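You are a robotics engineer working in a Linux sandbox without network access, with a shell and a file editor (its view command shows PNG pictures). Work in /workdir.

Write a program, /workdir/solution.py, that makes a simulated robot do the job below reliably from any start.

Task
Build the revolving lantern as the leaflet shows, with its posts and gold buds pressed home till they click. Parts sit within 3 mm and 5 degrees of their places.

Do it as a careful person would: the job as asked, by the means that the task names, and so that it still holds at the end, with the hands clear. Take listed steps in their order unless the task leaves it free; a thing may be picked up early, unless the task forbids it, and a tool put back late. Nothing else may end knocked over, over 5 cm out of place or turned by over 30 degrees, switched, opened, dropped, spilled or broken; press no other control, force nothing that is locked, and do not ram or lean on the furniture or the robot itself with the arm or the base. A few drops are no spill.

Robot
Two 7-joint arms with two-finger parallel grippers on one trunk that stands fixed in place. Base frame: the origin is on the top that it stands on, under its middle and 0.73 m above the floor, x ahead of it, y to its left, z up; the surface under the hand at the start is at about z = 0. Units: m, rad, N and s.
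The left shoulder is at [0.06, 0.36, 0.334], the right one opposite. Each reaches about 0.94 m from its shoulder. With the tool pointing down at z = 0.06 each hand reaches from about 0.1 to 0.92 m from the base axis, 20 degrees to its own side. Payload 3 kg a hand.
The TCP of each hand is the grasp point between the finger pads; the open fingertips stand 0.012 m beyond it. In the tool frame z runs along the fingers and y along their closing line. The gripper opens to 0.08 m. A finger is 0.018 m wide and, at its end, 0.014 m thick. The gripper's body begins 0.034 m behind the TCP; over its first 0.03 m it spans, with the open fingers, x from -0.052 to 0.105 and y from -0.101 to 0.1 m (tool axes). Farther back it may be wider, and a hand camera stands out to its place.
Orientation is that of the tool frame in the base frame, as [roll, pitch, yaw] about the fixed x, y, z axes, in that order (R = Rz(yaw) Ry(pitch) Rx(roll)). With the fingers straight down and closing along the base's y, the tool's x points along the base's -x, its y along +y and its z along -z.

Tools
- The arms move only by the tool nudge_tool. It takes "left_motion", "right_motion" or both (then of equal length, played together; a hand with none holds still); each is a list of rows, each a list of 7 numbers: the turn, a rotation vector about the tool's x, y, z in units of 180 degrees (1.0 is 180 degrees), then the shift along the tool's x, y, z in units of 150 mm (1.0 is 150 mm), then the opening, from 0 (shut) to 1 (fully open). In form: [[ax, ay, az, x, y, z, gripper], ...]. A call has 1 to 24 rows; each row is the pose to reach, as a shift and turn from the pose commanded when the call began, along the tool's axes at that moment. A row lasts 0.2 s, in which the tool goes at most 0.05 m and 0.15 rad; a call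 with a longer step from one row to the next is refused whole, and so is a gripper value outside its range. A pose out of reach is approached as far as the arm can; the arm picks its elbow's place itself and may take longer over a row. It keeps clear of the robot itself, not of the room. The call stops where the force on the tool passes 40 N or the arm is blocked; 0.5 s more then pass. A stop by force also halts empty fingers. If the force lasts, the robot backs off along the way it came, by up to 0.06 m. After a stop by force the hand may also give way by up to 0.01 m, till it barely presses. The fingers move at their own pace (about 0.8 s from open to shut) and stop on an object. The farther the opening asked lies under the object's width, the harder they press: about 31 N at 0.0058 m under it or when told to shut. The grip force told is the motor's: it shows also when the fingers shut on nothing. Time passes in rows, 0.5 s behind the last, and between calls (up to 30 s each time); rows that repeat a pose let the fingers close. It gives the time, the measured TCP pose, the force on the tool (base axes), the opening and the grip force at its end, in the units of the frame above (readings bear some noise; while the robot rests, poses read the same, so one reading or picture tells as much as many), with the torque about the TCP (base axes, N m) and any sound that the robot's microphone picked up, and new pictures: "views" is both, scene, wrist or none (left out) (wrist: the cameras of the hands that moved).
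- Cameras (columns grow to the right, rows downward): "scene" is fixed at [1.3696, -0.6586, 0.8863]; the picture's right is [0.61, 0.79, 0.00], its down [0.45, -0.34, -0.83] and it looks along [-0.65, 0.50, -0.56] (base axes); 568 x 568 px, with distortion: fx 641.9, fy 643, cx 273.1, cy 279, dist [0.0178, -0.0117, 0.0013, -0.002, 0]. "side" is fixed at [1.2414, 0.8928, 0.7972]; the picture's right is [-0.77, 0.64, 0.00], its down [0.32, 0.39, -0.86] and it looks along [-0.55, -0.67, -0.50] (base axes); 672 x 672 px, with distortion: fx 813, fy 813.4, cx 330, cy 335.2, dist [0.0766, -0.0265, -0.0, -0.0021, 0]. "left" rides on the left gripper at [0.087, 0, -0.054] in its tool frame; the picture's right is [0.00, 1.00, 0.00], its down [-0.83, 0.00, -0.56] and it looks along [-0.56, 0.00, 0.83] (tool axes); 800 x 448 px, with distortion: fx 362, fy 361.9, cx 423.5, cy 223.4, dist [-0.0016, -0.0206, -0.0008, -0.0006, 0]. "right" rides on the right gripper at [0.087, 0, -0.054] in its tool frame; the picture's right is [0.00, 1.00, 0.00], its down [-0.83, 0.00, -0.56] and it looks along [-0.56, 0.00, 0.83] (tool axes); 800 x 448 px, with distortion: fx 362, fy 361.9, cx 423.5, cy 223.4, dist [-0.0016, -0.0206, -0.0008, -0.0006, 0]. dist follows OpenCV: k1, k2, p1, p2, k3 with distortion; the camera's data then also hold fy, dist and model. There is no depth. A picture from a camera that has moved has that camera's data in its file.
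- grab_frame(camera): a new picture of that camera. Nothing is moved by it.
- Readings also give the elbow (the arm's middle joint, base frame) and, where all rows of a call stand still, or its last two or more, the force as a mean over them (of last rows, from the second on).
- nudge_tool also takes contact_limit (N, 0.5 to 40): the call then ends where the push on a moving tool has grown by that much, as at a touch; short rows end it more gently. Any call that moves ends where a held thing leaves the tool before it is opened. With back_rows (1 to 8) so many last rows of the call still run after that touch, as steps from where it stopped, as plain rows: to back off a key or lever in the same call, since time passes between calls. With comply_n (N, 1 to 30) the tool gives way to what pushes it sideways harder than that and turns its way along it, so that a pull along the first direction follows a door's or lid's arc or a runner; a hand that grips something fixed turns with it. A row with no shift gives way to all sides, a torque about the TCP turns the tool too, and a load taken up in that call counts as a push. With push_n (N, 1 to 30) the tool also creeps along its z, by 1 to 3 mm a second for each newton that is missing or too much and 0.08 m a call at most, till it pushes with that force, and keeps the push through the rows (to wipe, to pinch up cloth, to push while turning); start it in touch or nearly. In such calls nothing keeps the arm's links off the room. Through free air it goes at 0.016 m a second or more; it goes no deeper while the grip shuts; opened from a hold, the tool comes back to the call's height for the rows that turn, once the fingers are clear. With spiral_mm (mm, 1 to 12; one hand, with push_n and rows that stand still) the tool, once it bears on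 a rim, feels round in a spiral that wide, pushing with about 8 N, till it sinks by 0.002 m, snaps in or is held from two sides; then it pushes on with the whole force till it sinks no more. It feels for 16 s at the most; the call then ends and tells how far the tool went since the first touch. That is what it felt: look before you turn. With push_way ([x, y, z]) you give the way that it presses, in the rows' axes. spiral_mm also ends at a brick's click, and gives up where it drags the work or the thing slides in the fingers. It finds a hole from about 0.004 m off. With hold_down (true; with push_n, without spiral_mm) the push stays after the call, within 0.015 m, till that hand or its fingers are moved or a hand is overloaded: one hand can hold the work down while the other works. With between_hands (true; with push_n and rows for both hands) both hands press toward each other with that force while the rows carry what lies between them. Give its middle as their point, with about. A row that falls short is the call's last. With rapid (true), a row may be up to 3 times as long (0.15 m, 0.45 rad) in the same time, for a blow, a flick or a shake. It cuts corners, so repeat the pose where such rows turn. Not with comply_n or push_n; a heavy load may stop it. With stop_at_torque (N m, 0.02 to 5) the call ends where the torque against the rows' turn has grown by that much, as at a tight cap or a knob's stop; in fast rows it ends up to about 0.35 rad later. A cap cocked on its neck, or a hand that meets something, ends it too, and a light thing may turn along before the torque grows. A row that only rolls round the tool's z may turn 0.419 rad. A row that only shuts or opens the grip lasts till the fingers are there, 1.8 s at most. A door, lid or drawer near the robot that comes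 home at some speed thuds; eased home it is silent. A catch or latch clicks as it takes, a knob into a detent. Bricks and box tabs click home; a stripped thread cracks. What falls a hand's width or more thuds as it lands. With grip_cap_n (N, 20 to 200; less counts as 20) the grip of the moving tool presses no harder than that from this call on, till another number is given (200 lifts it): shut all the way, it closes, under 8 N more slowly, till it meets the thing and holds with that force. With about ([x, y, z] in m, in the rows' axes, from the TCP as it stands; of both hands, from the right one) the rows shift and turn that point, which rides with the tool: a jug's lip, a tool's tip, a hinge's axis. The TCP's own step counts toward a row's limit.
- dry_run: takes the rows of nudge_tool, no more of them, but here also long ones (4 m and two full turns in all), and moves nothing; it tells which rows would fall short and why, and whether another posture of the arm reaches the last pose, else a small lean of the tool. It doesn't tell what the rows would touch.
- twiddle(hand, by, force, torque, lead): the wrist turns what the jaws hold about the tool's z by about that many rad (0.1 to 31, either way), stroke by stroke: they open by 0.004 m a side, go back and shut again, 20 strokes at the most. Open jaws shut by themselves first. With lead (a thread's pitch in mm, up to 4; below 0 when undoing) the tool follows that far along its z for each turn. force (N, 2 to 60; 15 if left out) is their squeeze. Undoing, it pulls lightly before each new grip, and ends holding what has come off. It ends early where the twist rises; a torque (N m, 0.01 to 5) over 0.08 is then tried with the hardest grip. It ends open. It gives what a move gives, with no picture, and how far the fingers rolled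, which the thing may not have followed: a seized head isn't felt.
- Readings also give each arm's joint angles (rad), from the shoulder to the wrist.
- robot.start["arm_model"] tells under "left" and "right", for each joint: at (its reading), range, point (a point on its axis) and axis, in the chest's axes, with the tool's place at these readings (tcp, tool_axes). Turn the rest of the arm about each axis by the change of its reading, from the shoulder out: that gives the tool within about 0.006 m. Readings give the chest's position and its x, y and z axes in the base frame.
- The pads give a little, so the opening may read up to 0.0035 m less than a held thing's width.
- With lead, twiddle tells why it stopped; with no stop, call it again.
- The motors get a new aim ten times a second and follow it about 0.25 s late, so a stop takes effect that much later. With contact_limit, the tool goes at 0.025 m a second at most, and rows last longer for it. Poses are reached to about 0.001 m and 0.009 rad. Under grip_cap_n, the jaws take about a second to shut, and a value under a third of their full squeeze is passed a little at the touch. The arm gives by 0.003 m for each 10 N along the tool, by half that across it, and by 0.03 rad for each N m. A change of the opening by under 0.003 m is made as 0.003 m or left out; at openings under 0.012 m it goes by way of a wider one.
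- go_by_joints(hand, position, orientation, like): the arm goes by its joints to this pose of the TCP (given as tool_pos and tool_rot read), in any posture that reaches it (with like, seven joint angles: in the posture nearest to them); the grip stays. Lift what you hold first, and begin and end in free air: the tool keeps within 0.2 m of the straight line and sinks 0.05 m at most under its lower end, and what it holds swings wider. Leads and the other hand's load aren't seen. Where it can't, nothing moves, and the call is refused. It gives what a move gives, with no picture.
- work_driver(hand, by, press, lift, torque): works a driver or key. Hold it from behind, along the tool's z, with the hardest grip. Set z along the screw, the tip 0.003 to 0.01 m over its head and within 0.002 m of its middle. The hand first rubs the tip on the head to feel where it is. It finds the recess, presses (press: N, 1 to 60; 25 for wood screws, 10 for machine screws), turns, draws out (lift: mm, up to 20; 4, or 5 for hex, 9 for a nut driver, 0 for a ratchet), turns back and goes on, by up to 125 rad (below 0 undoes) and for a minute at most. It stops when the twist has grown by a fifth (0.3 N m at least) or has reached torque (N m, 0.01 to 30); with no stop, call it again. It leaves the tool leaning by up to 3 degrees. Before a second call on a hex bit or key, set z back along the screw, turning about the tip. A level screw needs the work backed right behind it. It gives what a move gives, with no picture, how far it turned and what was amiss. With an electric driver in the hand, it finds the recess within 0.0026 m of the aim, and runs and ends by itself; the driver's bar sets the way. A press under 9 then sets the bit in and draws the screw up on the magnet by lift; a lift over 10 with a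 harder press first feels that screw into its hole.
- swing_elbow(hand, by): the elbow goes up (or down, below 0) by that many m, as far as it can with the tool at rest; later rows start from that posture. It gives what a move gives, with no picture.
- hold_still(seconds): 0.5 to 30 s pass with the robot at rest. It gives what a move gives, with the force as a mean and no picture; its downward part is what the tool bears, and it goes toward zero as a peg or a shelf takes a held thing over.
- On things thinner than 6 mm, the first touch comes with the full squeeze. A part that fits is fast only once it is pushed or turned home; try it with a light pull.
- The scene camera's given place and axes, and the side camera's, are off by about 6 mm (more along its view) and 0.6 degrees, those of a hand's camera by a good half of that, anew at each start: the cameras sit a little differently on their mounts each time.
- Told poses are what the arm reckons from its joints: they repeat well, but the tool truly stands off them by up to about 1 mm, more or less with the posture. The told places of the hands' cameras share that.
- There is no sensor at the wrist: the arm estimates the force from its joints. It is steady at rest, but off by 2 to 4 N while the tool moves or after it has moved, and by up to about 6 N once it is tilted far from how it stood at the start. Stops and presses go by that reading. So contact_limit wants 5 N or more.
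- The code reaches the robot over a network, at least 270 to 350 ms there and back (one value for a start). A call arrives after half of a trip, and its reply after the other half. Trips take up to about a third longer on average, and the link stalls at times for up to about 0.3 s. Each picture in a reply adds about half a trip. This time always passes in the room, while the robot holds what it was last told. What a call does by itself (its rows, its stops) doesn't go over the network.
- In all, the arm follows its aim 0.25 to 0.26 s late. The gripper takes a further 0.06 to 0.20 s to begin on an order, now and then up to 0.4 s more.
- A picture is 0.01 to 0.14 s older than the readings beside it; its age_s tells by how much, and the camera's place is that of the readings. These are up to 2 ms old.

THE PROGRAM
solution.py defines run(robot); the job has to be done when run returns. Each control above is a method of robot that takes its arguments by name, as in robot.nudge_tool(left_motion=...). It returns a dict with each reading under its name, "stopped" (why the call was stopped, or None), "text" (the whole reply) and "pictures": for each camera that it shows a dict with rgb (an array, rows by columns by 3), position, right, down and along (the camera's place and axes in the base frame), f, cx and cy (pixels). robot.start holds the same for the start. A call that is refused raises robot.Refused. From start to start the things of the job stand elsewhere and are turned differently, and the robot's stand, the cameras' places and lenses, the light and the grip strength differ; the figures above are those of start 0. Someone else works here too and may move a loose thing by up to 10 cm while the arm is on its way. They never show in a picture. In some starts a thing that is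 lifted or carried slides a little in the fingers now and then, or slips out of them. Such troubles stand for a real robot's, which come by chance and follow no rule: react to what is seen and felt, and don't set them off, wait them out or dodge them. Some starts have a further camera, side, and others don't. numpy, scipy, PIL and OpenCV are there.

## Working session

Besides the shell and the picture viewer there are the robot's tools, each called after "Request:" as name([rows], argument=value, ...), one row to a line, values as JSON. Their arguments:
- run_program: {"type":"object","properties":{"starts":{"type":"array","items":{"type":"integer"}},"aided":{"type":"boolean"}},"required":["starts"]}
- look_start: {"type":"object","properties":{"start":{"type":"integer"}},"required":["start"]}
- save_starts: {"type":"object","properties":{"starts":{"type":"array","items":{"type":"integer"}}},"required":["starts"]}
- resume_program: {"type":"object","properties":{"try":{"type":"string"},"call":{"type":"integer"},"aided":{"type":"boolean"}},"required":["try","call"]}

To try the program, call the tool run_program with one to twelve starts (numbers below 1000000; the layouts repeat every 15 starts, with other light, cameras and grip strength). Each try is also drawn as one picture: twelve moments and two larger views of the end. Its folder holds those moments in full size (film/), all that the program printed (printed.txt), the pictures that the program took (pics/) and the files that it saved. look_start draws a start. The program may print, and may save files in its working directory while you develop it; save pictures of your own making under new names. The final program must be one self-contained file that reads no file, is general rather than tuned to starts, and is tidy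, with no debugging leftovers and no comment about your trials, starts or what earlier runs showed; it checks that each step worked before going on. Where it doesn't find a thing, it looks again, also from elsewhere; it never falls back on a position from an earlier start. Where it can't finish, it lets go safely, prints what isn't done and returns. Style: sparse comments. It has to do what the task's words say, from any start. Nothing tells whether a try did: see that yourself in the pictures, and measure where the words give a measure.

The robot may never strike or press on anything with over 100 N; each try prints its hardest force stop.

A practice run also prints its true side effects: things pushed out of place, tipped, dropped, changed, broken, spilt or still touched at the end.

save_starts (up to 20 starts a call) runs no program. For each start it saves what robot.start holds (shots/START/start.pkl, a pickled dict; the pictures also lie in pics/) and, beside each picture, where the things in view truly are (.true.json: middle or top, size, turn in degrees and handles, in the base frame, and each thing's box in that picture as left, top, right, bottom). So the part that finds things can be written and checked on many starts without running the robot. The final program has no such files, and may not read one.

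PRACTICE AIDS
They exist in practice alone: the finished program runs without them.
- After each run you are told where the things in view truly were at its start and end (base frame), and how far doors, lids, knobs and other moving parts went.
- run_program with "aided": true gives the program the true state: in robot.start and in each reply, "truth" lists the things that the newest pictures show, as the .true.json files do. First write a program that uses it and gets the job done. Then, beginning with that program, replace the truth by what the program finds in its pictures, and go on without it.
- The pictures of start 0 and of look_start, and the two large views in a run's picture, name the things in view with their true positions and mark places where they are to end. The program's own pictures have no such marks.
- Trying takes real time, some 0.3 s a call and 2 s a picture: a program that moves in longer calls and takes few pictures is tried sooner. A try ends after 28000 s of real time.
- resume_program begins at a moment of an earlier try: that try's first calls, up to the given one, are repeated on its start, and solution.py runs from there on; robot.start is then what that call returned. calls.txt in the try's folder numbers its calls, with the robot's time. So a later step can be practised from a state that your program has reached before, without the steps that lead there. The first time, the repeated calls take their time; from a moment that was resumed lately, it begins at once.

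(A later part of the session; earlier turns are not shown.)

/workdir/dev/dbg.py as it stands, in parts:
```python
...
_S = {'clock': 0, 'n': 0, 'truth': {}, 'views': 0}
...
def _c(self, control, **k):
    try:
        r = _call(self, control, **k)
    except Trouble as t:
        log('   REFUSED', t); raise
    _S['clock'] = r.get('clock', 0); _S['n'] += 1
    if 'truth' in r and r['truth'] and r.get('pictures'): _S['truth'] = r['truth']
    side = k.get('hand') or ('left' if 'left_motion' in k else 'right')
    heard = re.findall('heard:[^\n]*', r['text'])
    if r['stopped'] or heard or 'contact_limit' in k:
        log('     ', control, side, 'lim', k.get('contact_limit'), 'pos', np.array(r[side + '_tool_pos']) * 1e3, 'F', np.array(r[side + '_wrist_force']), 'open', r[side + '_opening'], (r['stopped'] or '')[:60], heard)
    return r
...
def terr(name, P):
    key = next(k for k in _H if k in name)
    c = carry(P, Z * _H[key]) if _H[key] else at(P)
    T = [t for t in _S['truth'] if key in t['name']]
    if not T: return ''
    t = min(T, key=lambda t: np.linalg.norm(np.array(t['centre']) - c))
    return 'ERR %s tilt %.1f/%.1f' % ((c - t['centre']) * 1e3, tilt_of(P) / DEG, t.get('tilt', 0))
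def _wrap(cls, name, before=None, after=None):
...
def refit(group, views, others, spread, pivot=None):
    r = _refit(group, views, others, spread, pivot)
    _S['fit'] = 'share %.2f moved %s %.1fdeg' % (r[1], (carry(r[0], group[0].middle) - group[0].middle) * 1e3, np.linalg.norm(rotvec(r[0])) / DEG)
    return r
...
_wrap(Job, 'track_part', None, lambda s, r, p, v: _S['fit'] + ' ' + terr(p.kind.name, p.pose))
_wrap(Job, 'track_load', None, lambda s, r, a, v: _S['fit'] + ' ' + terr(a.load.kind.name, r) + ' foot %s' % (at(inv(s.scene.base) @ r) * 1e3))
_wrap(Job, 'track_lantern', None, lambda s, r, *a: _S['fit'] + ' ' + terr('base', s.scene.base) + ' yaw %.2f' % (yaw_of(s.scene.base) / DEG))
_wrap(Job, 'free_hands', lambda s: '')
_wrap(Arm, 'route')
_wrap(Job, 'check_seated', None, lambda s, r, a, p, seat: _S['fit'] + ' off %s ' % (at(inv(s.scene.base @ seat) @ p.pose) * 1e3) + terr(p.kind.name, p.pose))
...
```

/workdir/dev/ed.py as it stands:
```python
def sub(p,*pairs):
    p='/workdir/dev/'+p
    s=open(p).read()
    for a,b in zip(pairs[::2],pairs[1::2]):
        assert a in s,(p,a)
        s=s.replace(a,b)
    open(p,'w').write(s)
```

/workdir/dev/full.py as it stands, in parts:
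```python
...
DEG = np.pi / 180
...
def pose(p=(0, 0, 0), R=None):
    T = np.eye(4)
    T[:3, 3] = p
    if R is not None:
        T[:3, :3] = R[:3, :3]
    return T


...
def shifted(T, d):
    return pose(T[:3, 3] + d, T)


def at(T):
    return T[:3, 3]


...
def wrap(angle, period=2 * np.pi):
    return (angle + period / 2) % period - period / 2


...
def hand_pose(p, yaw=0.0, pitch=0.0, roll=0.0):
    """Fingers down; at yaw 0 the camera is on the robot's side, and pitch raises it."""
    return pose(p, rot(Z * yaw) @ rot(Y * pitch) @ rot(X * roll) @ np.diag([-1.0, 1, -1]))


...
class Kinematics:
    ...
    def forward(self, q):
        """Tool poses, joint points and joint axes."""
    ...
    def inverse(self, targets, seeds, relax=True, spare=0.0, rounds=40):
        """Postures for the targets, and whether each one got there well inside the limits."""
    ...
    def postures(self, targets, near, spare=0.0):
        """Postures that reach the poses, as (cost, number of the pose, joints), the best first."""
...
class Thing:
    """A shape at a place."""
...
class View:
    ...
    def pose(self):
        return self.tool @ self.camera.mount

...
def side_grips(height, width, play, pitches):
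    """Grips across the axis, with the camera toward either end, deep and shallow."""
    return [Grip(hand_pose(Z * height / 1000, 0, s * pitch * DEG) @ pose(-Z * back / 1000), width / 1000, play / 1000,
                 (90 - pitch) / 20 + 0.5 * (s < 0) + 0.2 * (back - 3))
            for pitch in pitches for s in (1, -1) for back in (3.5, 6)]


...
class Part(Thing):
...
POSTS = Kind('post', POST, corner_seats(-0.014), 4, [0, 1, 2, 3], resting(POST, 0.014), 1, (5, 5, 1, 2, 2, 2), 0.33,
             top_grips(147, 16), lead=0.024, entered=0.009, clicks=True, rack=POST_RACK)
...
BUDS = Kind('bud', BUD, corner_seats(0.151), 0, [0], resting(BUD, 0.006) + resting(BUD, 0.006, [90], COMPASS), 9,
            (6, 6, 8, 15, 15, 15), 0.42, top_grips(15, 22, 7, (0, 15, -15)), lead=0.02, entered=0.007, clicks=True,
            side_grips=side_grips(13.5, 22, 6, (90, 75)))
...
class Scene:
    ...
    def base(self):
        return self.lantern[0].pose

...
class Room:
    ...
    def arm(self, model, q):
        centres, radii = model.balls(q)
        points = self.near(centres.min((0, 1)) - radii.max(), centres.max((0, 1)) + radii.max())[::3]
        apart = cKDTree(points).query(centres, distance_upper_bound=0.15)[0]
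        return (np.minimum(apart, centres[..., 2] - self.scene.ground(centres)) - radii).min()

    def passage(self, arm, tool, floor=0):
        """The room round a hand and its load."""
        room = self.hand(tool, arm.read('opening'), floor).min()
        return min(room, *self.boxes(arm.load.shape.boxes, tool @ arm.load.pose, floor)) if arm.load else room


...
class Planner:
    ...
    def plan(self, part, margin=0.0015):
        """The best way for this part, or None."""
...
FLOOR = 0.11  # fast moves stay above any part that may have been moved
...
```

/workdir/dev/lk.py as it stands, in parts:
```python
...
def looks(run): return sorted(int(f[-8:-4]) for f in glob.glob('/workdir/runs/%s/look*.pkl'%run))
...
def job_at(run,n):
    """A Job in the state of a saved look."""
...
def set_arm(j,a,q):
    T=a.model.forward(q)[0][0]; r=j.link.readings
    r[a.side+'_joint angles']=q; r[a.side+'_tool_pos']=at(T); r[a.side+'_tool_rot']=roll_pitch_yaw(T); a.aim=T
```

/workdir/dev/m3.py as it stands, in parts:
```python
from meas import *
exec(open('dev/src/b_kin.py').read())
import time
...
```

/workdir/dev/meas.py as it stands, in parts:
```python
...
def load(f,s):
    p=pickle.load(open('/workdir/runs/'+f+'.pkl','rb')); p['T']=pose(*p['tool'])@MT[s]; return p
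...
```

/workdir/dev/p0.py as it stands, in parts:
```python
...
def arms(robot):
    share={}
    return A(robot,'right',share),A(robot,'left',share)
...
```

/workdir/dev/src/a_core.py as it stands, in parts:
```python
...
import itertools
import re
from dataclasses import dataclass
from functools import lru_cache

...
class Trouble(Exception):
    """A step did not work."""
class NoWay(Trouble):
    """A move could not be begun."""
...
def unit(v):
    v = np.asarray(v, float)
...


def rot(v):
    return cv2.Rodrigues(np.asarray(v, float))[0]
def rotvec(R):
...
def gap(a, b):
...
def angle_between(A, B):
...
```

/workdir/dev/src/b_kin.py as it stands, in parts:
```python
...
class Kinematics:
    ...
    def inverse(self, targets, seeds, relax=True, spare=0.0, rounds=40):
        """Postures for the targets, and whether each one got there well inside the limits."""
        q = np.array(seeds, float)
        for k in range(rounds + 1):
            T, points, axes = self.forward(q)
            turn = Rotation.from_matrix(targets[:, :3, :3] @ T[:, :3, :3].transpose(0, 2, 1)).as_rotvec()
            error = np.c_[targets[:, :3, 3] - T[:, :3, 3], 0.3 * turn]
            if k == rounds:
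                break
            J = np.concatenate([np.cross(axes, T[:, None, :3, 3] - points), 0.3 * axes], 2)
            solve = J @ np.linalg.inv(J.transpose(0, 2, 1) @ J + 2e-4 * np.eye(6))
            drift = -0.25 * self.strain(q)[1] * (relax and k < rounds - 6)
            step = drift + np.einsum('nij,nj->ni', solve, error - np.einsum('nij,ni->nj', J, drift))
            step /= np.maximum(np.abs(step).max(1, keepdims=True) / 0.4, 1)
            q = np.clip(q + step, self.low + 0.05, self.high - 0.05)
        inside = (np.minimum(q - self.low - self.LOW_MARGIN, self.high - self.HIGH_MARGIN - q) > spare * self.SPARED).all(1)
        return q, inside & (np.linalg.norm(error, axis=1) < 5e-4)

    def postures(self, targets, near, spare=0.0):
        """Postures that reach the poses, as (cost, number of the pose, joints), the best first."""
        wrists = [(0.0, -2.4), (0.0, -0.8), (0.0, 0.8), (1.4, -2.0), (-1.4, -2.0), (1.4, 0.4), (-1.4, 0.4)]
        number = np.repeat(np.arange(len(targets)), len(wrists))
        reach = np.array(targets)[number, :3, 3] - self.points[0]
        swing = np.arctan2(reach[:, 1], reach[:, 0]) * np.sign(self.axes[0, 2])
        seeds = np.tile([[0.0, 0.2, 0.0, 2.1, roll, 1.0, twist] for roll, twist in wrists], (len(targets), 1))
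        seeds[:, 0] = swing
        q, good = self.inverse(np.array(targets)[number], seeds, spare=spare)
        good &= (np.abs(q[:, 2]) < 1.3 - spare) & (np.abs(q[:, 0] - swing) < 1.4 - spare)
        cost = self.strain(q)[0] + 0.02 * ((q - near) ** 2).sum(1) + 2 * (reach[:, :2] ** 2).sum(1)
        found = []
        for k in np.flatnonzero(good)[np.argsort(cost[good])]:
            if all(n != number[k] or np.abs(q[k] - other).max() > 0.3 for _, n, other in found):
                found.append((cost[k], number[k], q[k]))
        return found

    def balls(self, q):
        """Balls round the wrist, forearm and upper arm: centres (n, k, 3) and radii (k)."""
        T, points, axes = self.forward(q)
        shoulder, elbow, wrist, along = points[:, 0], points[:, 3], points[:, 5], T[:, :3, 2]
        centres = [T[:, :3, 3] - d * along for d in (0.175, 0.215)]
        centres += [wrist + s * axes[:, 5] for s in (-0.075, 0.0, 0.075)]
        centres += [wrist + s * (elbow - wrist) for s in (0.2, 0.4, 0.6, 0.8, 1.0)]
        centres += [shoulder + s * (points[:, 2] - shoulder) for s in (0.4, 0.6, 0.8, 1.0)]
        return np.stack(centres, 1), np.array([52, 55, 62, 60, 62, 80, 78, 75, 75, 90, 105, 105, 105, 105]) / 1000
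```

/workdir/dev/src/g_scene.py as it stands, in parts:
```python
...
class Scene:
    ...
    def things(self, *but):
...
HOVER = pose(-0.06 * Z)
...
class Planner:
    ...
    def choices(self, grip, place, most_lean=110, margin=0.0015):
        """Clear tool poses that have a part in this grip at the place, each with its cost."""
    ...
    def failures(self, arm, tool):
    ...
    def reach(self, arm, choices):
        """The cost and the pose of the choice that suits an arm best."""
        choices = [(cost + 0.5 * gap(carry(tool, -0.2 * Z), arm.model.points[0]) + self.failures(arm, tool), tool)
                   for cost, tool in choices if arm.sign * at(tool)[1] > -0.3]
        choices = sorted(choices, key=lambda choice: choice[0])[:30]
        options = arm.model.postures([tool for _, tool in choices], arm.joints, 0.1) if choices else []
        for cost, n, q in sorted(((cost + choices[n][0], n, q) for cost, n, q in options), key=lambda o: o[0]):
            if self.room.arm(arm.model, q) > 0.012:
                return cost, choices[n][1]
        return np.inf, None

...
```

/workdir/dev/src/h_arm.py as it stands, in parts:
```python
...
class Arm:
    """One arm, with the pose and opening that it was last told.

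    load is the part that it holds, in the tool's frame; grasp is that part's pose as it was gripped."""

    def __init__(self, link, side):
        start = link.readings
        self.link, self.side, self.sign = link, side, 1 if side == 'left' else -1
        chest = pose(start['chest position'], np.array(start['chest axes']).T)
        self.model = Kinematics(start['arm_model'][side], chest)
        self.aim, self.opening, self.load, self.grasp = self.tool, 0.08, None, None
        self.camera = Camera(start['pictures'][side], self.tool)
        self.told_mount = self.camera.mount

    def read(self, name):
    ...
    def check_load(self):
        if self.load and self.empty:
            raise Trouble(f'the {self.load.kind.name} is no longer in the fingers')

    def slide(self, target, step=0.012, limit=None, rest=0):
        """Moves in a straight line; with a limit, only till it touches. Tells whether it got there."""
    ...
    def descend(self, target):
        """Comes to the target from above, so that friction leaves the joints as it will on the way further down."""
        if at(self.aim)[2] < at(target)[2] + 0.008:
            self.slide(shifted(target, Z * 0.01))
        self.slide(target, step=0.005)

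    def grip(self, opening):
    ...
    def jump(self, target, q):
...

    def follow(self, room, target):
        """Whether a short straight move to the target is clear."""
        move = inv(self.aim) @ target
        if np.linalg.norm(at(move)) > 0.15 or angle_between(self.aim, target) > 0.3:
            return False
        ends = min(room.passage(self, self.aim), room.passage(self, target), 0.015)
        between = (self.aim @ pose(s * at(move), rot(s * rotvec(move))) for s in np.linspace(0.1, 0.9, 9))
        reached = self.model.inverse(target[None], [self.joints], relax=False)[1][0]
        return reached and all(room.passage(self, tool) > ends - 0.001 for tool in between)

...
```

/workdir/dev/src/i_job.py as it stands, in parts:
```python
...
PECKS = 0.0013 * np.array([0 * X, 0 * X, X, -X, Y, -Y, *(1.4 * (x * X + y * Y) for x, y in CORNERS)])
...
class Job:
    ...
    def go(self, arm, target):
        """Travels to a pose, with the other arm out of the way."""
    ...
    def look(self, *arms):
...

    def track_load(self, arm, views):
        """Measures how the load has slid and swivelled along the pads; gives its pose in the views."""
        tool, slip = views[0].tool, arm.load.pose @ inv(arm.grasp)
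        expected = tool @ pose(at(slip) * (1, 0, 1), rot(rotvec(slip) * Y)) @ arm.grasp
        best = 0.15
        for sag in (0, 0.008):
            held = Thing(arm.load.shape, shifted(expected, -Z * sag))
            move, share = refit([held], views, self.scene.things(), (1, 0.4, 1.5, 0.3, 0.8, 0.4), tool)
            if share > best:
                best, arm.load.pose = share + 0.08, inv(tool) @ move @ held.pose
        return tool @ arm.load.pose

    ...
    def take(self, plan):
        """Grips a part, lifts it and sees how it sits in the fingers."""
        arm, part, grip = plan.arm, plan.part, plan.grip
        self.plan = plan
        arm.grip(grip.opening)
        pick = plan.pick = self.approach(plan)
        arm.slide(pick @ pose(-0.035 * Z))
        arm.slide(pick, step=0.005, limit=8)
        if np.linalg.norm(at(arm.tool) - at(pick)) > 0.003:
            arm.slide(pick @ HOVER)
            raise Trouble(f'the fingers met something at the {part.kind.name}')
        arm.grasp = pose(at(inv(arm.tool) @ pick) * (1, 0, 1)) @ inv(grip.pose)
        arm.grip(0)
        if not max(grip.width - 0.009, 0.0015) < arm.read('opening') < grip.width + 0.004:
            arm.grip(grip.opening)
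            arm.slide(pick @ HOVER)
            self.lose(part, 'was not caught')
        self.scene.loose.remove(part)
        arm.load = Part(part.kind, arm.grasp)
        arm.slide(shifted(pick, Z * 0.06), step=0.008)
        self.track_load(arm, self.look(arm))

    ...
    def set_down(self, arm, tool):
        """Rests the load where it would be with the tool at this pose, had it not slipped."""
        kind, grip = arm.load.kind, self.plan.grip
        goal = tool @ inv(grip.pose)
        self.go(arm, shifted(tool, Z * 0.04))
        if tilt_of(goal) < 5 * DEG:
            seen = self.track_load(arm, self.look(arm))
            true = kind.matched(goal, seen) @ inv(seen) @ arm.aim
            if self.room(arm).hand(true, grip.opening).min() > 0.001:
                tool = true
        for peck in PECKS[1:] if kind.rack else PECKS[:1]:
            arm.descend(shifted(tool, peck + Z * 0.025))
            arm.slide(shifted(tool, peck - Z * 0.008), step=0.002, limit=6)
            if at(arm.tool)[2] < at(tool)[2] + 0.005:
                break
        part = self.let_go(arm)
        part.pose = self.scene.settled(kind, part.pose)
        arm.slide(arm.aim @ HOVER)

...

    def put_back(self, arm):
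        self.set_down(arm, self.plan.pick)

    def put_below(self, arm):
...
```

View /workdir/runs/017_start1011/film.png

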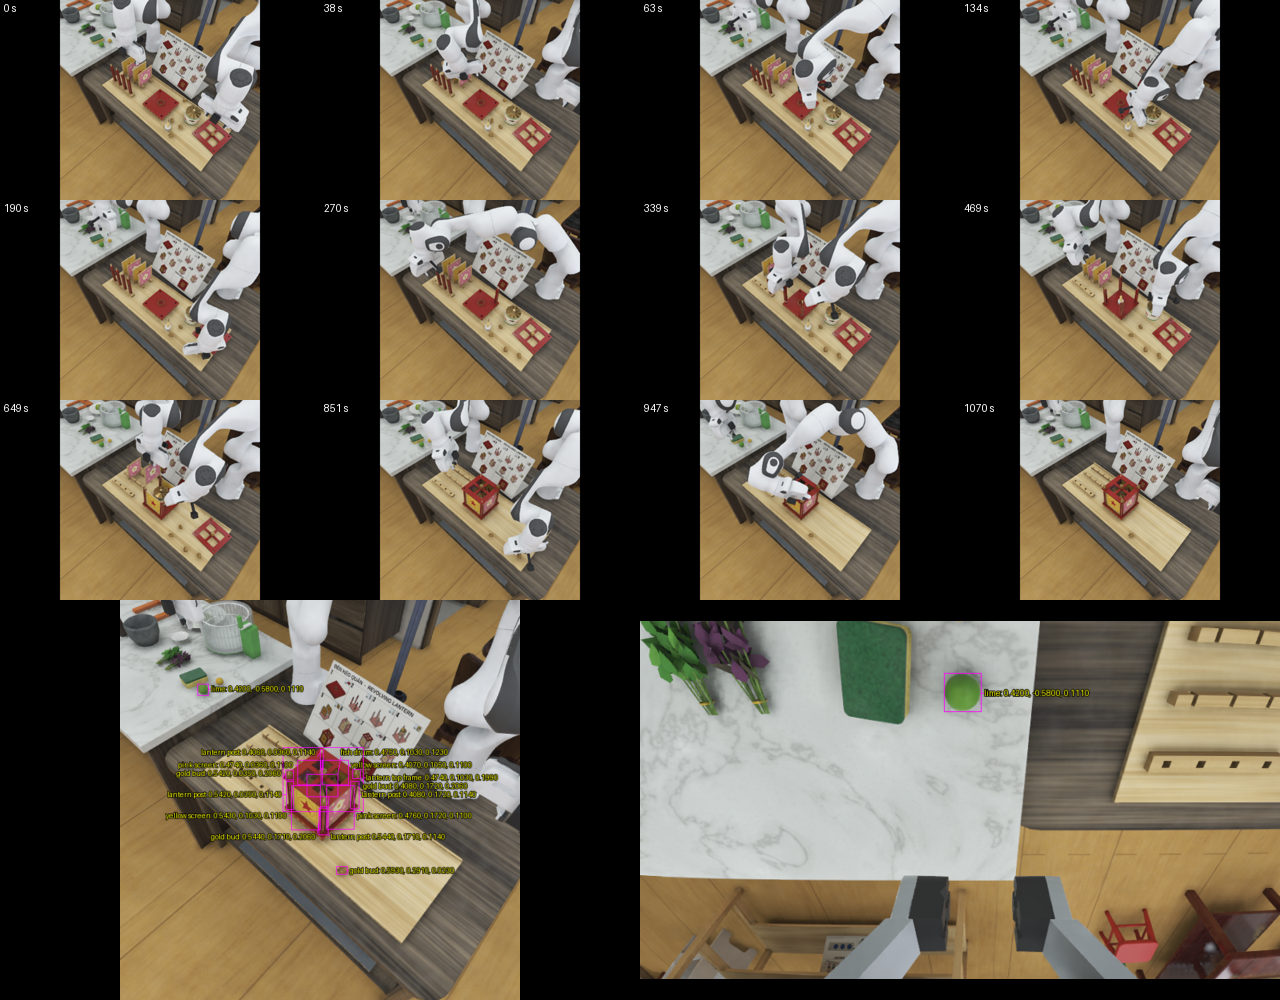

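```bash
cd /workdir && grep -n -B16 -A8 'passed its\|force on the tool pass' runs/017_start1013/log.txt | cut -c1-200 | head -48; for s in 1007 1009 1010 1013; do echo == $s; grep -n -B3 '  ! \(insert\|shift\).*no longer' runs/017_start$s/log.txt | cut -c1-170; done
```

```text
25- 104  237.2  44.5       nudge_tool left lim 6 pos [517.4 157.9  26.9] F [ 1.1 -1.5  1.7] open 0.031 stopped in row 16 (left hand): the force on the tool changed []
26- 106  240.8  46.9 shift bud left cost 5.5 pick([659.6  10.5  15.4] y-180 l0) place([362.2 196.   27.4] y169 l0)
27- 111  253.2  47.0   track_part -> share 0.83 moved [ 0.  -0.9 -0.2] 1.3deg ERR [-0.3 -1.1  0.1] tilt 109.5/110.0
28- 113  256.9  47.1   track_part -> share 0.85 moved [-0.3  0.3 -0.6] 4.0deg ERR [-0.6 -0.9  0.1] tilt 109.6/110.0
29- 115  261.0  47.2       nudge_tool left lim 8 pos [659.1   9.5  15.4] F [ 1.5 -0.4  0.8] open 0.0389  []
30- 118  265.9  47.2   track_load -> share 0.68 moved [-1.7 -0.2  6.1] 0.2deg ERR [-1.9  0.1 -1.9] tilt 109.7/109.0 foot [178.8  67.4  33.5]
31- 124  280.1  47.4       nudge_tool left lim 6 pos [362.  195.7  27.4] F [ 2.   0.  -0.4] open 0.031 stopped in row 15 (left hand): the force on the tool changed []
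32- 126  283.4  51.5 insert post right cost 3.8 pick([ 549.7 -255.   162.3] y92 l0) place([406.7  22.7 172.7] y90 l0)
33- 129  292.2  51.7   track_part -> share 0.50 moved [ 0.2  0.1 -0.5] 1.3deg ERR [-0.3  0.4  0.8] tilt 0.5/0.0
34- 131  296.1  51.8   track_part -> share 0.64 moved [-0.1 -0.2  0.6] 0.8deg ERR [-0.4  0.3  1.4] tilt 0.2/0.0
35- 133  300.2  51.8       nudge_tool right lim 8 pos [ 549.5 -254.7  162.6] F [-0.7 -0.3  0.5] open 0.036  []
36- 136  305.2  52.0   track_load -> share 0.73 moved [-0.   0.6  0.1] 0.3deg ERR [-1.   0.8 26.6] tilt 0.3/0.0 foot [  74.4 -209.3   34.9]
37- 142  316.7  52.3   track_lantern -> share 0.76 moved [-0.2  0.5 -0.5] 0.1deg ERR [-0.5  0.2  9.2] tilt 0.0/0.0 yaw -0.13
38- 142  316.7  52.5   track_load -> share 0.55 moved [-1.3 -2.2 -0.1] 1.2deg ERR [ 0.  -0.7 24.5] tilt 1.0/1.0 foot [-68.1  64.5  25.3]
39- 144  320.1  52.7   track_lantern -> share 0.77 moved [ 0.3  0.1 -0.2] 0.0deg ERR [-0.2  0.3  9. ] tilt 0.0/0.0 yaw -0.12
40- 144  320.1  52.9   track_load -> share 0.59 moved [-1.6 -4.1 -0.9] 2.1deg ERR [-1.  -2.8 17.5] tilt 2.4/1.0 foot [-68.3  61.   18.7]
41: 145  322.0  52.9       nudge_tool right lim None pos [408.7  27.3 209.1] F [-0.1  0.2  0.4] open 0.006 stopped in row 2 (right hand): the force on the tool passed  []
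42: 145  322.0  52.9   ! insert the right arm was stopped: stopped in row 2 (right hand): the force on the tool passed its limit at 50 N (the readings are from after the stop); the commanded pose is n
43- 145  322.0  52.9 free_hands 
44- 149  330.7  53.1   track_load -> share 0.68 moved [-1.2  0.2  0. ] 0.3deg ERR [-1.4  0.3 20.1] tilt 3.3/5.0 foot [  73.7 -220.8   13.2]
45- 151  333.9  53.1       nudge_tool right lim 6 pos [ 551.1 -251.3  197. ] F [ 1.2 -1.1 -0.1] open 0.006 stopped in row 3 (right hand): the force on the tool changed []
46- 154  337.7  53.1       nudge_tool right lim 6 pos [ 552.7 -251.4  197. ] F [-1.3  1.2  0.6] open 0.006 stopped in row 3 (right hand): the force on the tool changed []
47- 157  341.7  53.1       nudge_tool right lim 6 pos [ 549.8 -251.6  197. ] F [-1.7  1.5  1.5] open 0.006 stopped in row 3 (right hand): the force on the tool changed []
48- 160  345.4  53.2       nudge_tool right lim 6 pos [ 551.5 -250.2  196.8] F [-1.2  1.7 -0.8] open 0.006 stopped in row 3 (right hand): the force on the tool changed []
49- 163  349.1  53.2       nudge_tool right lim 6 pos [ 551.4 -252.3  196.8] F [-0.2 -0.6  1.3] open 0.006 stopped in row 3 (right hand): the force on the tool changed []
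50- 166  353.1  53.2       nudge_tool right lim 6 pos [ 550.1 -249.9  196.6] F [ 0.5 -0.1  1.1] open 0.006 stopped in row 3 (right hand): the force on the tool changed []
== 1007
13-  73  177.3  39.4       nudge_tool left lim 8 pos [ 631.8 -112.    26.7] F [-1.4  1.7  1.6] open 0.0336  []
14-  76  182.2  39.5   track_load -> share 0.39 moved [-0.6 -2.1  5.8] 0.2deg ERR [-1.  -0.5  0.6] tilt 90.3/88.0 foot [159.1 -53.4  43.1]
15-  78  185.0  39.6       go_by_joints left lim None pos [ 631.6 -111.5  166.3] F [0.1 2.1 1. ] open 0.0 stopped (left hand): the held thing left the tool; the comma ['h
16:  78  185.0  39.6   ! shift the bud is no longer in the fingers
--
126- 281  605.8  71.8   track_part -> share 0.80 moved [-0.  0. -0.] 0.0deg ERR [ 1.1  0.1 -0.6] tilt 2.2/2.0
127- 283  610.1  71.8       nudge_tool right lim 8 pos [ 411.  -414.5  147.8] F [-0.4 -0.1  1.5] open 0.0221  []
128- 285  613.5  71.9       nudge_tool right lim None pos [ 410.5 -414.8  188.8] F [-0.4 -0.4  0.1] open 0.0 stopped in row 6 (right hand): the held thing left the tool; 
129: 285  613.5  71.9   ! insert the yellow screen is no longer in the fingers
== 1009
13-  73  162.9  39.2       nudge_tool left lim 8 pos [650.2 -86.9  15.2] F [ 2.3 -2.3 -0.7] open 0.0365  []
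14-  76  167.5  39.3   track_load -> share 0.47 moved [-2.3  0.2  6. ] 0.3deg ERR [-2.1 -1.7 -1.1] tilt 89.9/90.0 foot [181.6 -48.6  28.3]
15-  78  172.4  39.4       go_by_joints left lim None pos [598.3  24.2 178.5] F [ 0.8 -0.7 -0.6] open 0.0 stopped (left hand): the held thing left the tool; the comma ['h
16:  78  172.4  39.4   ! shift the bud is no longer in the fingers
== 1010
12-  71  155.4  34.8       nudge_tool left lim 8 pos [661.4 194.5  16. ] F [0.8 0.9 2.5] open 0.0384  []
13-  74  160.0  34.9   track_load -> share 0.46 moved [-0.5 -0.3  7.6] 0.6deg ERR [-0.8 -0.6  0.3] tilt 90.3/90.0 foot [179.7 154.8  30.8]
14-  77  166.9  35.1       go_by_joints left lim None pos [455.3 261.4 168.1] F [-0.3  1.3  0.5] open 0.0 stopped (left hand): the held thing left the tool; the comma ['h
15:  77  166.9  35.1   ! shift the bud is no longer in the fingers
--
206- 409  837.0  94.7   track_part -> share 0.79 moved [-1.3 -0.1 -0.9] 2.0deg ERR [-0.5 -0.5  0. ] tilt 110.9/110.0
207- 411  841.0  94.7       nudge_tool left lim 8 pos [460.8 281.1  27.8] F [0.5 0.  0.4] open 0.0345  []
208- 413  844.3  94.7       nudge_tool left lim None pos [461.  280.8  76.1] F [-0.6  1.3 -1.1] open 0.0 stopped in row 7 (left hand): the held thing left the tool;  []
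209: 413  844.3  94.7   ! insert the bud is no longer in the fingers
== 1013
13-  72  167.5  37.8       nudge_tool left lim 8 pos [443.7 128.2  27. ] F [0.6 0.4 1.2] open 0.0336  []
14-  75  172.5  37.9   track_load -> share 0.29 moved [-2.1 -0.1  5.7] 0.3deg ERR [-1.1 -0.6  0.9] tilt 90.0/90.0 foot [-44.8 174.8  43.3]
15-  77  176.9  38.0       go_by_joints left lim None pos [442.6 139.3 166.8] F [-0.6 -0.7  0.5] open 0.0 stopped (left hand): the held thing left the tool; the comma ['h
16:  77  176.9  38.0   ! shift the bud is no longer in the fingers
```

```bash
cd /workdir
cd dev; python3 - <<'EOF'
from lk import *
j=job_at('017_start1014',455); a=j.arms[0]; r=j.arms[1]
set_arm(j,r,r.model.postures([hand_pose((0.42,-0.56,0.38))],r.joints)[0][2])
print(a.joints, at(a.aim))
import t17
p=Part(BUDS,j.scene.base@BUDS.seats[3])
room=j.room(a)
for g in BUDS.side_grips[:4]:
  for T in p.pose@np.array(BUDS.spins)@g.pose:
    if abs(wrap(np.arctan2(-T[0,1],T[1,1]))/DEG-90)<3 and abs(at(T)[1]-.032)<.003:
        T=shifted(T,Z*.032); print(T[:3,0],T[:3,2],at(T))
        for c,n,q in a.model.postures([T],a.joints):
            print('  ',q,'%.3f'%room.arm(a.model,q))
            for level in (0.24,0.3,0.36,0.42,0.5):
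                ends=np.array([shifted(U,Z*max(level-at(U)[2],0)) for U in (a.aim,T)])
                (f,l),good=a.model.inverse(ends,[a.joints,q]); line=np.linspace(f,l,25); tools=a.model.forward(line)[0]
                print('     ',level,good,l,'%.3f %.3f'%(room.arm(a.model,line),min(room.passage(a,U,FLOOR) for U in tools)))
EOF
```

```text
[-0.25  0.47  0.32  2.16 -0.28  0.56 -3.22] [0.62 0.32 0.09]
[-0. -0. -1.] [ 0.01  1.   -0.  ] [0.41 0.03 0.24]
   [ 0.46  0.95  0.81  1.5  -0.98  2.58 -3.33] 0.169
      0.24 [ True  True] [ 0.46  0.94  0.81  1.51 -0.98  2.59 -3.33] 0.026 -0.013
      0.3 [ True  True] [ 0.43  0.85  0.86  1.51 -0.99  2.65 -3.41] 0.069 -0.020
      0.36 [ True False] [ 0.41  0.78  0.91  1.5  -1.03  2.73 -3.5 ] 0.293 0.012
      0.42 [ True False] [ 0.39  0.72  0.97  1.46 -1.12  2.82 -3.6 ] 0.324 0.027
      0.5 [ True False] [ 0.45  0.61  0.92  1.39 -1.28  2.86 -3.6 ] 0.333 0.027
   [ 1.97  1.37 -1.26  1.66 -0.06  1.92  1.91] -0.008
      0.24 [ True  True] [ 1.98  1.37 -1.27  1.66 -0.07  1.92  1.91] -0.056 -0.092
      0.3 [ True  True] [ 2.01  1.3  -1.34  1.68 -0.15  1.94  1.84] -0.047 -0.026
      0.36 [ True  True] [ 2.03  1.24 -1.41  1.68 -0.24  1.96  1.77] 0.003 -0.032
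      0.42 [ True  True] [ 2.04  1.18 -1.47  1.65 -0.33  1.99  1.7 ] 0.064 -0.008
      0.5 [ True  True] [ 2.01  0.97 -1.44  1.55 -0.54  2.09  1.69] 0.300 0.027
[-0. -0. -1.] [ 0.01  1.   -0.  ] [0.41 0.03 0.24]
   [ 0.47  0.95  0.8   1.49 -0.98  2.59 -3.33] 0.169
      0.24 [ True  True] [ 0.46  0.95  0.81  1.49 -0.98  2.59 -3.34] 0.027 -0.014
      0.3 [ True  True] [ 0.44  0.85  0.85  1.5  -0.99  2.66 -3.41] 0.070 -0.018
      0.36 [ True False] [ 0.42  0.78  0.9   1.48 -1.03  2.73 -3.51] 0.293 0.012
      0.42 [ True False] [ 0.4   0.73  0.97  1.44 -1.12  2.82 -3.6 ] 0.324 0.027
      0.5 [ True False] [ 0.46  0.61  0.91  1.38 -1.29  2.86 -3.6 ] 0.333 0.027
   [ 1.97  1.37 -1.26  1.65 -0.06  1.93  1.91] -0.008
      0.24 [ True  True] [ 1.97  1.37 -1.26  1.65 -0.07  1.93  1.91] -0.059 -0.091
      0.3 [ True  True] [ 2.    1.3  -1.34  1.67 -0.15  1.95  1.84] -0.046 -0.025
      0.36 [ True  True] [ 2.02  1.24 -1.41  1.67 -0.24  1.97  1.77] 0.005 -0.033
      0.42 [ True  True] [ 2.03  1.18 -1.47  1.64 -0.33  2.    1.7 ] 0.065 -0.007
      0.5 [ True  True] [ 2.01  0.97 -1.42  1.54 -0.55  2.1   1.69] 0.301 0.027
```

```bash
cd /workdir/dev && python3 - <<'EOF'
from ed import sub
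sub('src/b_kin.py',"            if k == rounds:\n","            if k == rounds or not relax and np.abs(error).max() < 1e-5:\n",
"good &= (np.abs(q[:, 2]) < 1.3 - spare) & (np.abs(q[:, 0] - swing) < 1.4 - spare)","good &= (np.abs(q[:, 2]) < 0.75 - 3 * spare) & (np.abs(q[:, 0] - swing) < 1.4 - spare)",
'"""Postures that reach the poses, as','"""Elbow-up postures that reach the poses, as',
'''    def balls(self, q):''','''    def gate(self, tool, q, level):
        """A pose at a level, over the tool's or near that, in which the arm is at ease; and its posture."""
        outward = unit((at(tool) - self.points[0]) * (1, 1, 0))
        gates = np.array([shifted(tool, Z * max(level - at(tool)[2], 0) + outward * d) for d in (0, 0.06, -0.06, 0.12)])
        postures, good = self.inverse(gates, [q] * len(gates), relax=False)
        return next(((T, p) for T, p, fits in zip(gates, postures, good) if fits and p[3] < 2.85), None)

    def balls(self, q):''')
s=open('src/h_arm.py').read()
a=s.index('    def follow(self')
s=s[:a]+'''    def straight(self, room, start, end, q):
        """Whether the straight move between two poses is clear, begun in the posture q."""
        move = inv(start) @ end
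        tools = np.array([start @ pose(s * at(move), rot(s * rotvec(move))) for s in np.linspace(0.1, 1, 10)])
        least = min(room.passage(self, start), room.passage(self, end), 0.015) - 0.001
        if any(room.passage(self, tool) < least for tool in tools):
            return False
        line, good = self.model.inverse(tools[4:], [q] * 6, relax=False)
        return good.all() and room.arm(self.model, line) > 0.004

    def routes(self, room, target):
        """Yields clear ways to the target: a pose to rise to, and the poses and postures of a joint move from there."""
        for _, _, q in self.model.postures([target], self.joints):
            for level in np.arange(min(at(self.aim)[2], at(target)[2]), 0.55, 0.025):
                over = [shifted(T, Z * max(level - at(T)[2], 0)) for T in (self.aim, target)]
                if min(room.passage(self, T, FLOOR) for T in over) < 0.02:
                    continue
                start, first = self.model.gate(self.aim, self.joints, level) or (over[0], self.joints)
                end, last = self.model.gate(target, q, level) or (None, q)
                line = np.linspace(first, last, 25)
                tools = self.model.forward(line)[0]
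                if (end is not None and room.arm(self.model, line) > 0.015 and room.arm(self.model, q) > 0.004
                        and all(room.passage(self, T, FLOOR) > 0.02 for T in tools)
                        and (gap(at(start), at(self.aim)) < 0.01 or self.straight(room, self.aim, start, self.joints))
                        and (gap(at(end), at(target)) < 0.01 or self.straight(room, target, end, q))):
                    step = 24 // min(int(np.abs(last - first)[:6].max() / 1.1) + 1, 4)
                    yield start, [(tools[k], line[k]) for k in range(step, 24, step)] + [(end, last)]

    def cross(self, room, target):
        """Gets near the target by the joints; where the robot refuses one way, by another."""
        for skip in (0, 2, 5):
            for start, legs in itertools.islice(self.routes(room, target), skip, skip + 1):
                if not np.allclose(self.aim, start, atol=1e-3):
                    self.slide(start, step=0.03)
                with suppress(NoWay):
                    for tool, q in legs:
                        self.jump(tool, q)
                    return
                break
            else:
                break
        raise NoWay(f'the {self.side} arm has no clear way')

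    def travel(self, room, target):
        near = np.linalg.norm(at(target) - at(self.aim)) < 0.15 and angle_between(self.aim, target) < 0.6
        if not (near and self.straight(room, self.aim, target, self.joints)):
            self.cross(room, target)
        if not np.allclose(self.aim, target, atol=2e-4):
            self.slide(target)
'''
s=s.replace('''        for skip in (0, 2, 5):
            for start, legs in itertools.islice(self.routes(room, target), skip, skip + 1):
                if not np.allclose(self.aim, start, atol=1e-3):
                    self.slide(start, step=0.03)
                with suppress(NoWay):
                    for tool, q in legs:
                        self.jump(tool, q)
                    return
                break
            else:
                break
''','''        for skip in (0, 2, 5):
            start, legs = next(itertools.islice(self.routes(room, target), skip, None), (None, None))
            if not legs:
                break
            if not np.allclose(self.aim, start, atol=1e-3):
                self.slide(start, step=0.03)
            with suppress(NoWay):
                for tool, q in legs:
                    self.jump(tool, q)
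                return
''')
open('src/h_arm.py','w').write(s)
sub('src/a_core.py',"import re\n","import re\nfrom contextlib import suppress\n")
sub('src/h_arm.py','''        if self.load and self.empty:
            raise Trouble(f'the {self.load.kind.name} is no longer in the fingers')
''','''        if self.load and self.read('opening') < max(self.width - 0.004, 0.0015):
            self.width = self.read('opening')
            raise Trouble(f'the {self.load.kind.name} has slipped' + ' out' * self.empty)
''',
"self.aim, self.opening, self.load, self.grasp = self.tool, 0.08, None, None","self.aim, self.opening = self.tool, 0.08\n        self.load = self.grasp = self.width = None",
"grasp is that part's pose as it was gripped.","grasp and width are its pose and width as gripped.",
'''        self.slide(target, step=0.005)
''','''        if not self.slide(target, step=0.004, limit=10) and at(self.tool)[2] > at(target)[2] + 0.002:
            self.slide(shifted(self.aim, Z * 0.03))
            raise Trouble(f'the {self.load.kind.name} touched too early')
''')
sub('src/g_scene.py','''            if self.room.arm(arm.model, q) > 0.012:
                return cost, choices[n][1]
''','''            tool = choices[n][1]
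            if self.room.arm(arm.model, q) > 0.012 and arm.model.gate(tool, q, 0.33):
                nearby, good = arm.model.inverse(np.array([tool @ HOVER, shifted(tool, Z * 0.06)]), [q, q], relax=False)
                if good.all() and self.room.arm(arm.model, nearby) > 0.008:
                    return cost, tool
''',
'''        choices = sorted(choices, key=lambda choice: choice[0])[:30]
''','''        choices = sorted((c for c in choices if self.failures(arm, c[1]) < 2), key=lambda choice: choice[0])[:30]
''')
sub('src/i_job.py',
'''    def track_load(self, arm, views):''','''    def track_load(self, arm, views, sags=(0, 0.008), bias=0.08):''',
"for sag in (0, 0.008):","for sag in sags:","share + 0.08,","share + bias,",
"        arm.load = Part(part.kind, arm.grasp)\n","        arm.load, arm.width = Part(part.kind, arm.grasp), arm.read('opening')\n",
'''        for peck in PECKS[1:] if kind.rack else PECKS[:1]:
            arm.descend(shifted(tool, peck + Z * 0.025))
            arm.slide(shifted(tool, peck - Z * 0.008), step=0.002, limit=6)
            if at(arm.tool)[2] < at(tool)[2] + 0.005:
                break
''','''        heights = []
        for peck in [*PECKS[1:], None] if kind.rack else PECKS[:1]:
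            peck = PECKS[1 + np.argmin(heights)] if peck is None else peck
            arm.slide(shifted(tool, peck + Z * 0.035))
            arm.slide(shifted(tool, peck - Z * 0.01), step=0.002, limit=6)
            heights.append(at(arm.tool)[2] - at(tool)[2])
            if heights[-1] < 0.005:
                break
''',
'''        goal = tool @ inv(grip.pose)
        self.go(arm, shifted(tool, Z * 0.04))
''','''        goal = tool @ inv(grip.pose)
        tool = shifted(tool, Z * (goal - tool @ arm.load.pose)[2, 3])
        self.go(arm, shifted(tool, Z * 0.04))
''',
'''    def put_back(self, arm):
''','''    def put_back(self, arm):
        self.track_load(arm, self.look(arm), np.arange(0, 0.045, 0.006), 0.005)
''')
sub('dbg.py',"_wrap(Arm, 'route')","_wrap(Arm, 'cross')","lambda s, r, a, v: _S['fit'] + ' ' + terr(a.load.kind.name, r)","lambda s, r, a, v, *_: 'slip %s %s open %.1f ' % (at(a.load.pose @ inv(a.grasp)) * 1e3, rotvec(a.load.pose @ inv(a.grasp)) / DEG, a.read('opening') * 1e3) + terr(a.load.kind.name, r)","[:60], heard","[:130], heard")
EOF
cat > t23.py <<'EOF'
from lk import *
# sag search on the post that slid onto its peg
for run,ns in (('017_start1013',(136,142,144,149)),('017_start1005',[n for n in looks('017_start1005') if 130<n<150])):
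  for n in ns:
    sc,V,held,tr=look(run,n)
    if held is None: continue
    s=''
    for sag in np.arange(0,.045,.006):
        h=Thing(held.shape,shifted(held.pose,-Z*sag)); m,sh=refit([h],V[:1],sc.things(),(1,0.4,1.5,0.3,0.8,0.4),V[0].tool)
        s+=' %.0f:%.3f'%((at(held.pose)-at(m@h.pose))[2]*1e3,sh)
    print(run,n,held.kind.name,s)
EOF
python3 t23.py;  (timeout 500 python3 t17.py 0 1 2 3 4 5 6 > /tmp/a.txt 2>&1 & timeout 500 python3 t17.py 7 8 9 10 11 12 13 14 > /tmp/b.txt 2>&1; wait); cat /tmp/a.txt /tmp/b.txt | awk '/== /{printf "\n%s ",$3} /shift/{printf "s%s(%s) ",substr($2,1,1),$4} /ins/{printf "I%s(%s) ",substr($2,1,1),$4} /FAIL|Trying|  t /{printf "%s ",$0}'
```

```text
017_start1013 136 post  0:0.674 6:0.718 13:0.633 19:0.677 25:0.754 29:0.779 35:0.688 41:0.589
017_start1013 142 post  -0:0.732 6:0.711 12:0.701 23:0.635 25:0.709 26:0.726 35:0.632 40:0.554
017_start1013 144 post  0:0.649 7:0.642 12:0.590 19:0.571 24:0.552 30:0.552 35:0.485 42:0.433
017_start1013 149 post  -2:0.704 6:0.695 12:0.684 17:0.668 24:0.630 30:0.517 36:0.431 42:0.406
017_start1005 136 post  -0:0.715 1:0.738 10:0.621 18:0.575 22:0.561 29:0.522 35:0.486 41:0.449
017_start1005 140 post  0:0.614 1:0.636 11:0.568 19:0.590 22:0.562 28:0.526 34:0.486 41:0.492
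017_start1005 142 post  -0:0.591 1:0.615 9:0.579 13:0.503 23:0.543 28:0.541 35:0.520 41:0.519

0 sb(3.5) sb(2.8) sb(5.7) Il(4.7) Ib(5.7) Ib(5.7) sb(7.3) Ib(5.2) sb(7.6) Ib(5.1)   t 34.0 
1 sb(4.0) sb(10.6) Il(2.8) Ib(5.6) Ib(5.9) Ib(9.2) Ib(6.8)   t 22.1 
2 sb(8.1) sb(3.8) sb(4.7) Il(3.7) Ib(5.7) Ib(6.4) sb(6.8) Ib(5.1) sb(7.8) Ib(4.9)   t 34.2 
3 sl(3.3) sb(3.8) sb(4.0) sl(6.9) Il(2.3) Ib(5.9) Ib(5.6) sb(7.5) Ib(5.0) Ib(6.6)   t 34.7 
4 sb(6.4) sb(7.0) Trying again: no lamp is within reach. FAIL [('top frame', [421.0, 285.0, 29.0], [0.0, 0.0, 1.0]), ('drum', [583.0, 111.0, 64.0], [0.0, 0.0, 1.0]), ('yellow screen', [410.0, -418.0, 85.0], [0.0, 0.04, 1.0]), ('yellow screen', [410.0, -308.0, 85.0], [0.0, 0.04, 1.0]), ('pink screen', [410.0, -363.0, 85.0], [-0.0, 0.04, 1.0]), ('pink screen', [410.0, -253.0, 85.0], [0.0, 0.04, 1.0]), ('lamp', [505.0, -576.0, 12.0], [-0.2, -0.96, -0.18]), ('bud', [421.0, 143.0, 23.0], [0.84, 0.55, 0.0]), ('bud', [602.0, 334.0, 23.0], [0.71, 0.71, 0.0]), ('bud', [481.0, 154.0, 23.0], [0.7, -0.7, -0.13]), ('bud', [587.0, 224.0, 23.0], [-0.06, -1.0, 0.0])]   t 23.9 
5 sb(3.3) sb(6.5) Il(2.5) Ib(5.7) Ib(5.4) Ib(10.8) sb(9.3) Ib(4.9)   t 22.2 
6 sb(6.1) sb(5.4) sb(5.3) Il(2.6) Ib(5.5) Ib(5.6) sb(7.6) Ib(5.1) sb(8.1) Ib(4.8)   t 34.3 
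7 sb(4.0) Il(2.9) Ib(5.8) Ib(5.7) sb(7.1) Ib(5.2) sb(7.9) Ib(5.0)   t 22.7 
8 sb(3.7) sb(2.5) sb(4.4) sb(5.2) Il(2.4) Ib(5.6) Ib(6.5) Ib(8.6) sb(8.3) Ib(5.0)   t 35.1 
9 sb(4.5) sb(7.3) Il(2.7) Ib(5.7) Ib(5.9) Ib(7.8) sb(7.4) Ib(4.9)   t 22.0 
10 sb(4.4) sb(4.2) Il(2.6) Ib(5.6) Ib(5.6) sb(7.3) Ib(4.9) sb(9.0) Ib(4.7)   t 27.9 
11 sb(4.8) sb(4.1) Il(4.6) Ib(5.7) Ib(5.6) Ib(10.2) sb(7.3) Ib(4.7)   t 23.4 
12 sb(5.7) sb(3.6) Il(2.9) Ib(5.8) Ib(5.8) Ib(9.5) Ib(7.0)   t 26.7 
13 sb(8.1) sb(8.0) sb(4.2) Il(2.6) Ib(5.7) Ib(6.7) Ib(9.1) sb(7.9) Ib(4.9)   t 46.8 
14 sb(3.6) sb(5.1) Il(2.3) Ib(3.5) Ib(5.6) sb(7.9) Ib(5.0) sb(8.4) Ib(4.9)   t 22.0 
```

```bash
cd /workdir/dev && python3 - <<'EOF'
from ed import sub
sub('src/i_job.py',"def track_load(self, arm, views, sags=(0, 0.008), bias=0.08):","def track_load(self, arm, views):","for sag in sags:","for sag in (0, 0.008):","share + bias,","share + 0.08,",
"        self.track_load(arm, self.look(arm), np.arange(0, 0.045, 0.006), 0.005)\n",
"""        if arm.load.kind is POSTS and arm.width < 0.011:  # it has slid down and hangs by its peg
            grip = self.plan.grip.pose
            arm.load.pose = arm.grasp = inv(shifted(grip, Z * (0.174 - at(grip)[2])))
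""")
EOF
grep -h -A14 'shift lamp' ../runs/017_start1009/log.txt | grep 'shift lamp\|track_load\|lim' | cut -c1-150; grep -h 'shift lamp' ../runs/017_start1008/log.txt; python3 - <<'EOF'
from lk import *
for run in ('017_start1008','017_start1009'):
    for n in looks(run):
        d=pickle.load(open('/workdir/runs/%s/look%04d.pkl'%(run,n),'rb'))
        if d['loads'].get('right',(0,))[0]==7 and len(d['views'])==1: print(run,n,d['joints']['right'],at(d['views'][0][2])*1e3,d['views'][0][2][:3,2],d['views'][0][2][:3,0])
EOF
```

```text
 207  435.3  67.1 shift lamp right cost 4.7 pick([ 506.  -572.8   16.3] y-102 l10) place([ 598.  -548.9   16.3] y45 l10)
 215  452.2  67.4       nudge_tool right lim 8 pos [ 505.9 -572.5   16.7] F [-1.4 -1.9  1.9] open 0.036  []
 218  457.0  67.5   track_load -> share 0.35 moved [ 0.  -1.5  3.1] 0.4deg ERR [-0.9 -1.1 -0.8] tilt 102.1/100.0 foot [  46.2 -478.    43. ]
 223  470.2  67.7       nudge_tool right lim 6 pos [ 598.3 -549.2   16.5] F [ 0.5 -1.7  1.9] open 0.0147 stopped in row 15 (right hand): the force on 
 225  473.4  68.9 shift lamp right cost 10.5 pick([ 598.7 -548.6   18.7] y-135 l10) place([540.1 -46.3  91.3] y-15 l90)
 234  493.7  69.3       nudge_tool right lim 8 pos [ 595.9 -548.1   18.4] F [ 1.6 -1.7  1.3] open 0.0357  []
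 237  498.4  69.4   track_load -> share 0.21 moved [-0.8 -1.2  8.2] 0.6deg ERR [-1.7 -0.3  1.4] tilt 99.9/100.0 foot [  86.6 -539.6   43. ]
 243  515.1  69.7   track_load -> share 0.20 moved [-3.   1.1  1.8] 0.1deg ERR [ 2.1 -0.8  0.1] tilt 0.3/1.0 foot [60.6 -0.2 38.8]
 245  520.8  69.8       nudge_tool right lim 6 pos [540.3 -46.5  93.2] F [ 1.5 -0.5  2.3] open 0.015 stopped in row 15 (right hand): the force on the 
 258  546.2  70.6       nudge_tool left lim 8 pos [534.3 -44.7 136.3] F [ 3.   0.6 -1.8] open 0.0236  []
 261  550.9  70.7   track_load -> share 0.48 moved [ 1.6 -1.3  4.9] 0.8deg ERR [ 0.5 -1.5  0.7] tilt 0.5/0.0 foot [60.5 -0.2 61.4]
  44   75.2  32.7 shift lamp right cost 3.8 pick([ 401.6 -466.6   21.6] y-93 l0) place([ 497.2 -441.9   21.6] y-45 l0)
 213  466.6  75.4 shift lamp right cost 7.2 pick([ 499.1 -442.6   23.8] y135 l18) place([ 565.7 -443.2   53. ] y15 l80)
017_start1008 55 [-0.27  0.07 -0.03  2.85  0.    0.23  1.31] [ 401.6 -467.    81.9] [ 0. -0. -1.] [ 0.04  1.   -0.  ]
017_start1008 224 [-0.21  0.3   0.05  2.37 -0.17  0.78 -2.35] [ 497.8 -441.6   84.2] [-0.3  -0.06 -0.95] [ 0.66 -0.73 -0.17]
017_start1008 229 [ 0.01  1.19 -0.04  1.02 -0.34  2.29 -0.32] [ 565.9 -443.6   93.6] [-0.95 -0.25 -0.17] [-0.16 -0.05  0.99]
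017_start1008 247 [-0.13  0.16 -0.04  2.37  0.01  0.61 -0.7 ] [ 559.  -446.6  156.8] [-0. -0. -1.] [-0.86 -0.5   0.  ]
017_start1009 218 [-0.47  0.35  0.01  2.37  0.36  0.5   0.99] [ 505.7 -572.6   76.4] [ 0.04  0.18 -0.98] [0.21 0.96 0.18]
017_start1009 237 [ 0.6   0.79 -0.91  2.05  0.67  0.78  1.68] [ 595.6 -548.5   78.3] [-0.12 -0.13 -0.98] [ 0.73  0.66 -0.18]
017_start1009 243 [0.28 1.31 0.04 0.83 0.84 2.35 0.71] [539.2 -46.2 131.4] [-0.96  0.27  0.  ] [0. 0. 1.]
```

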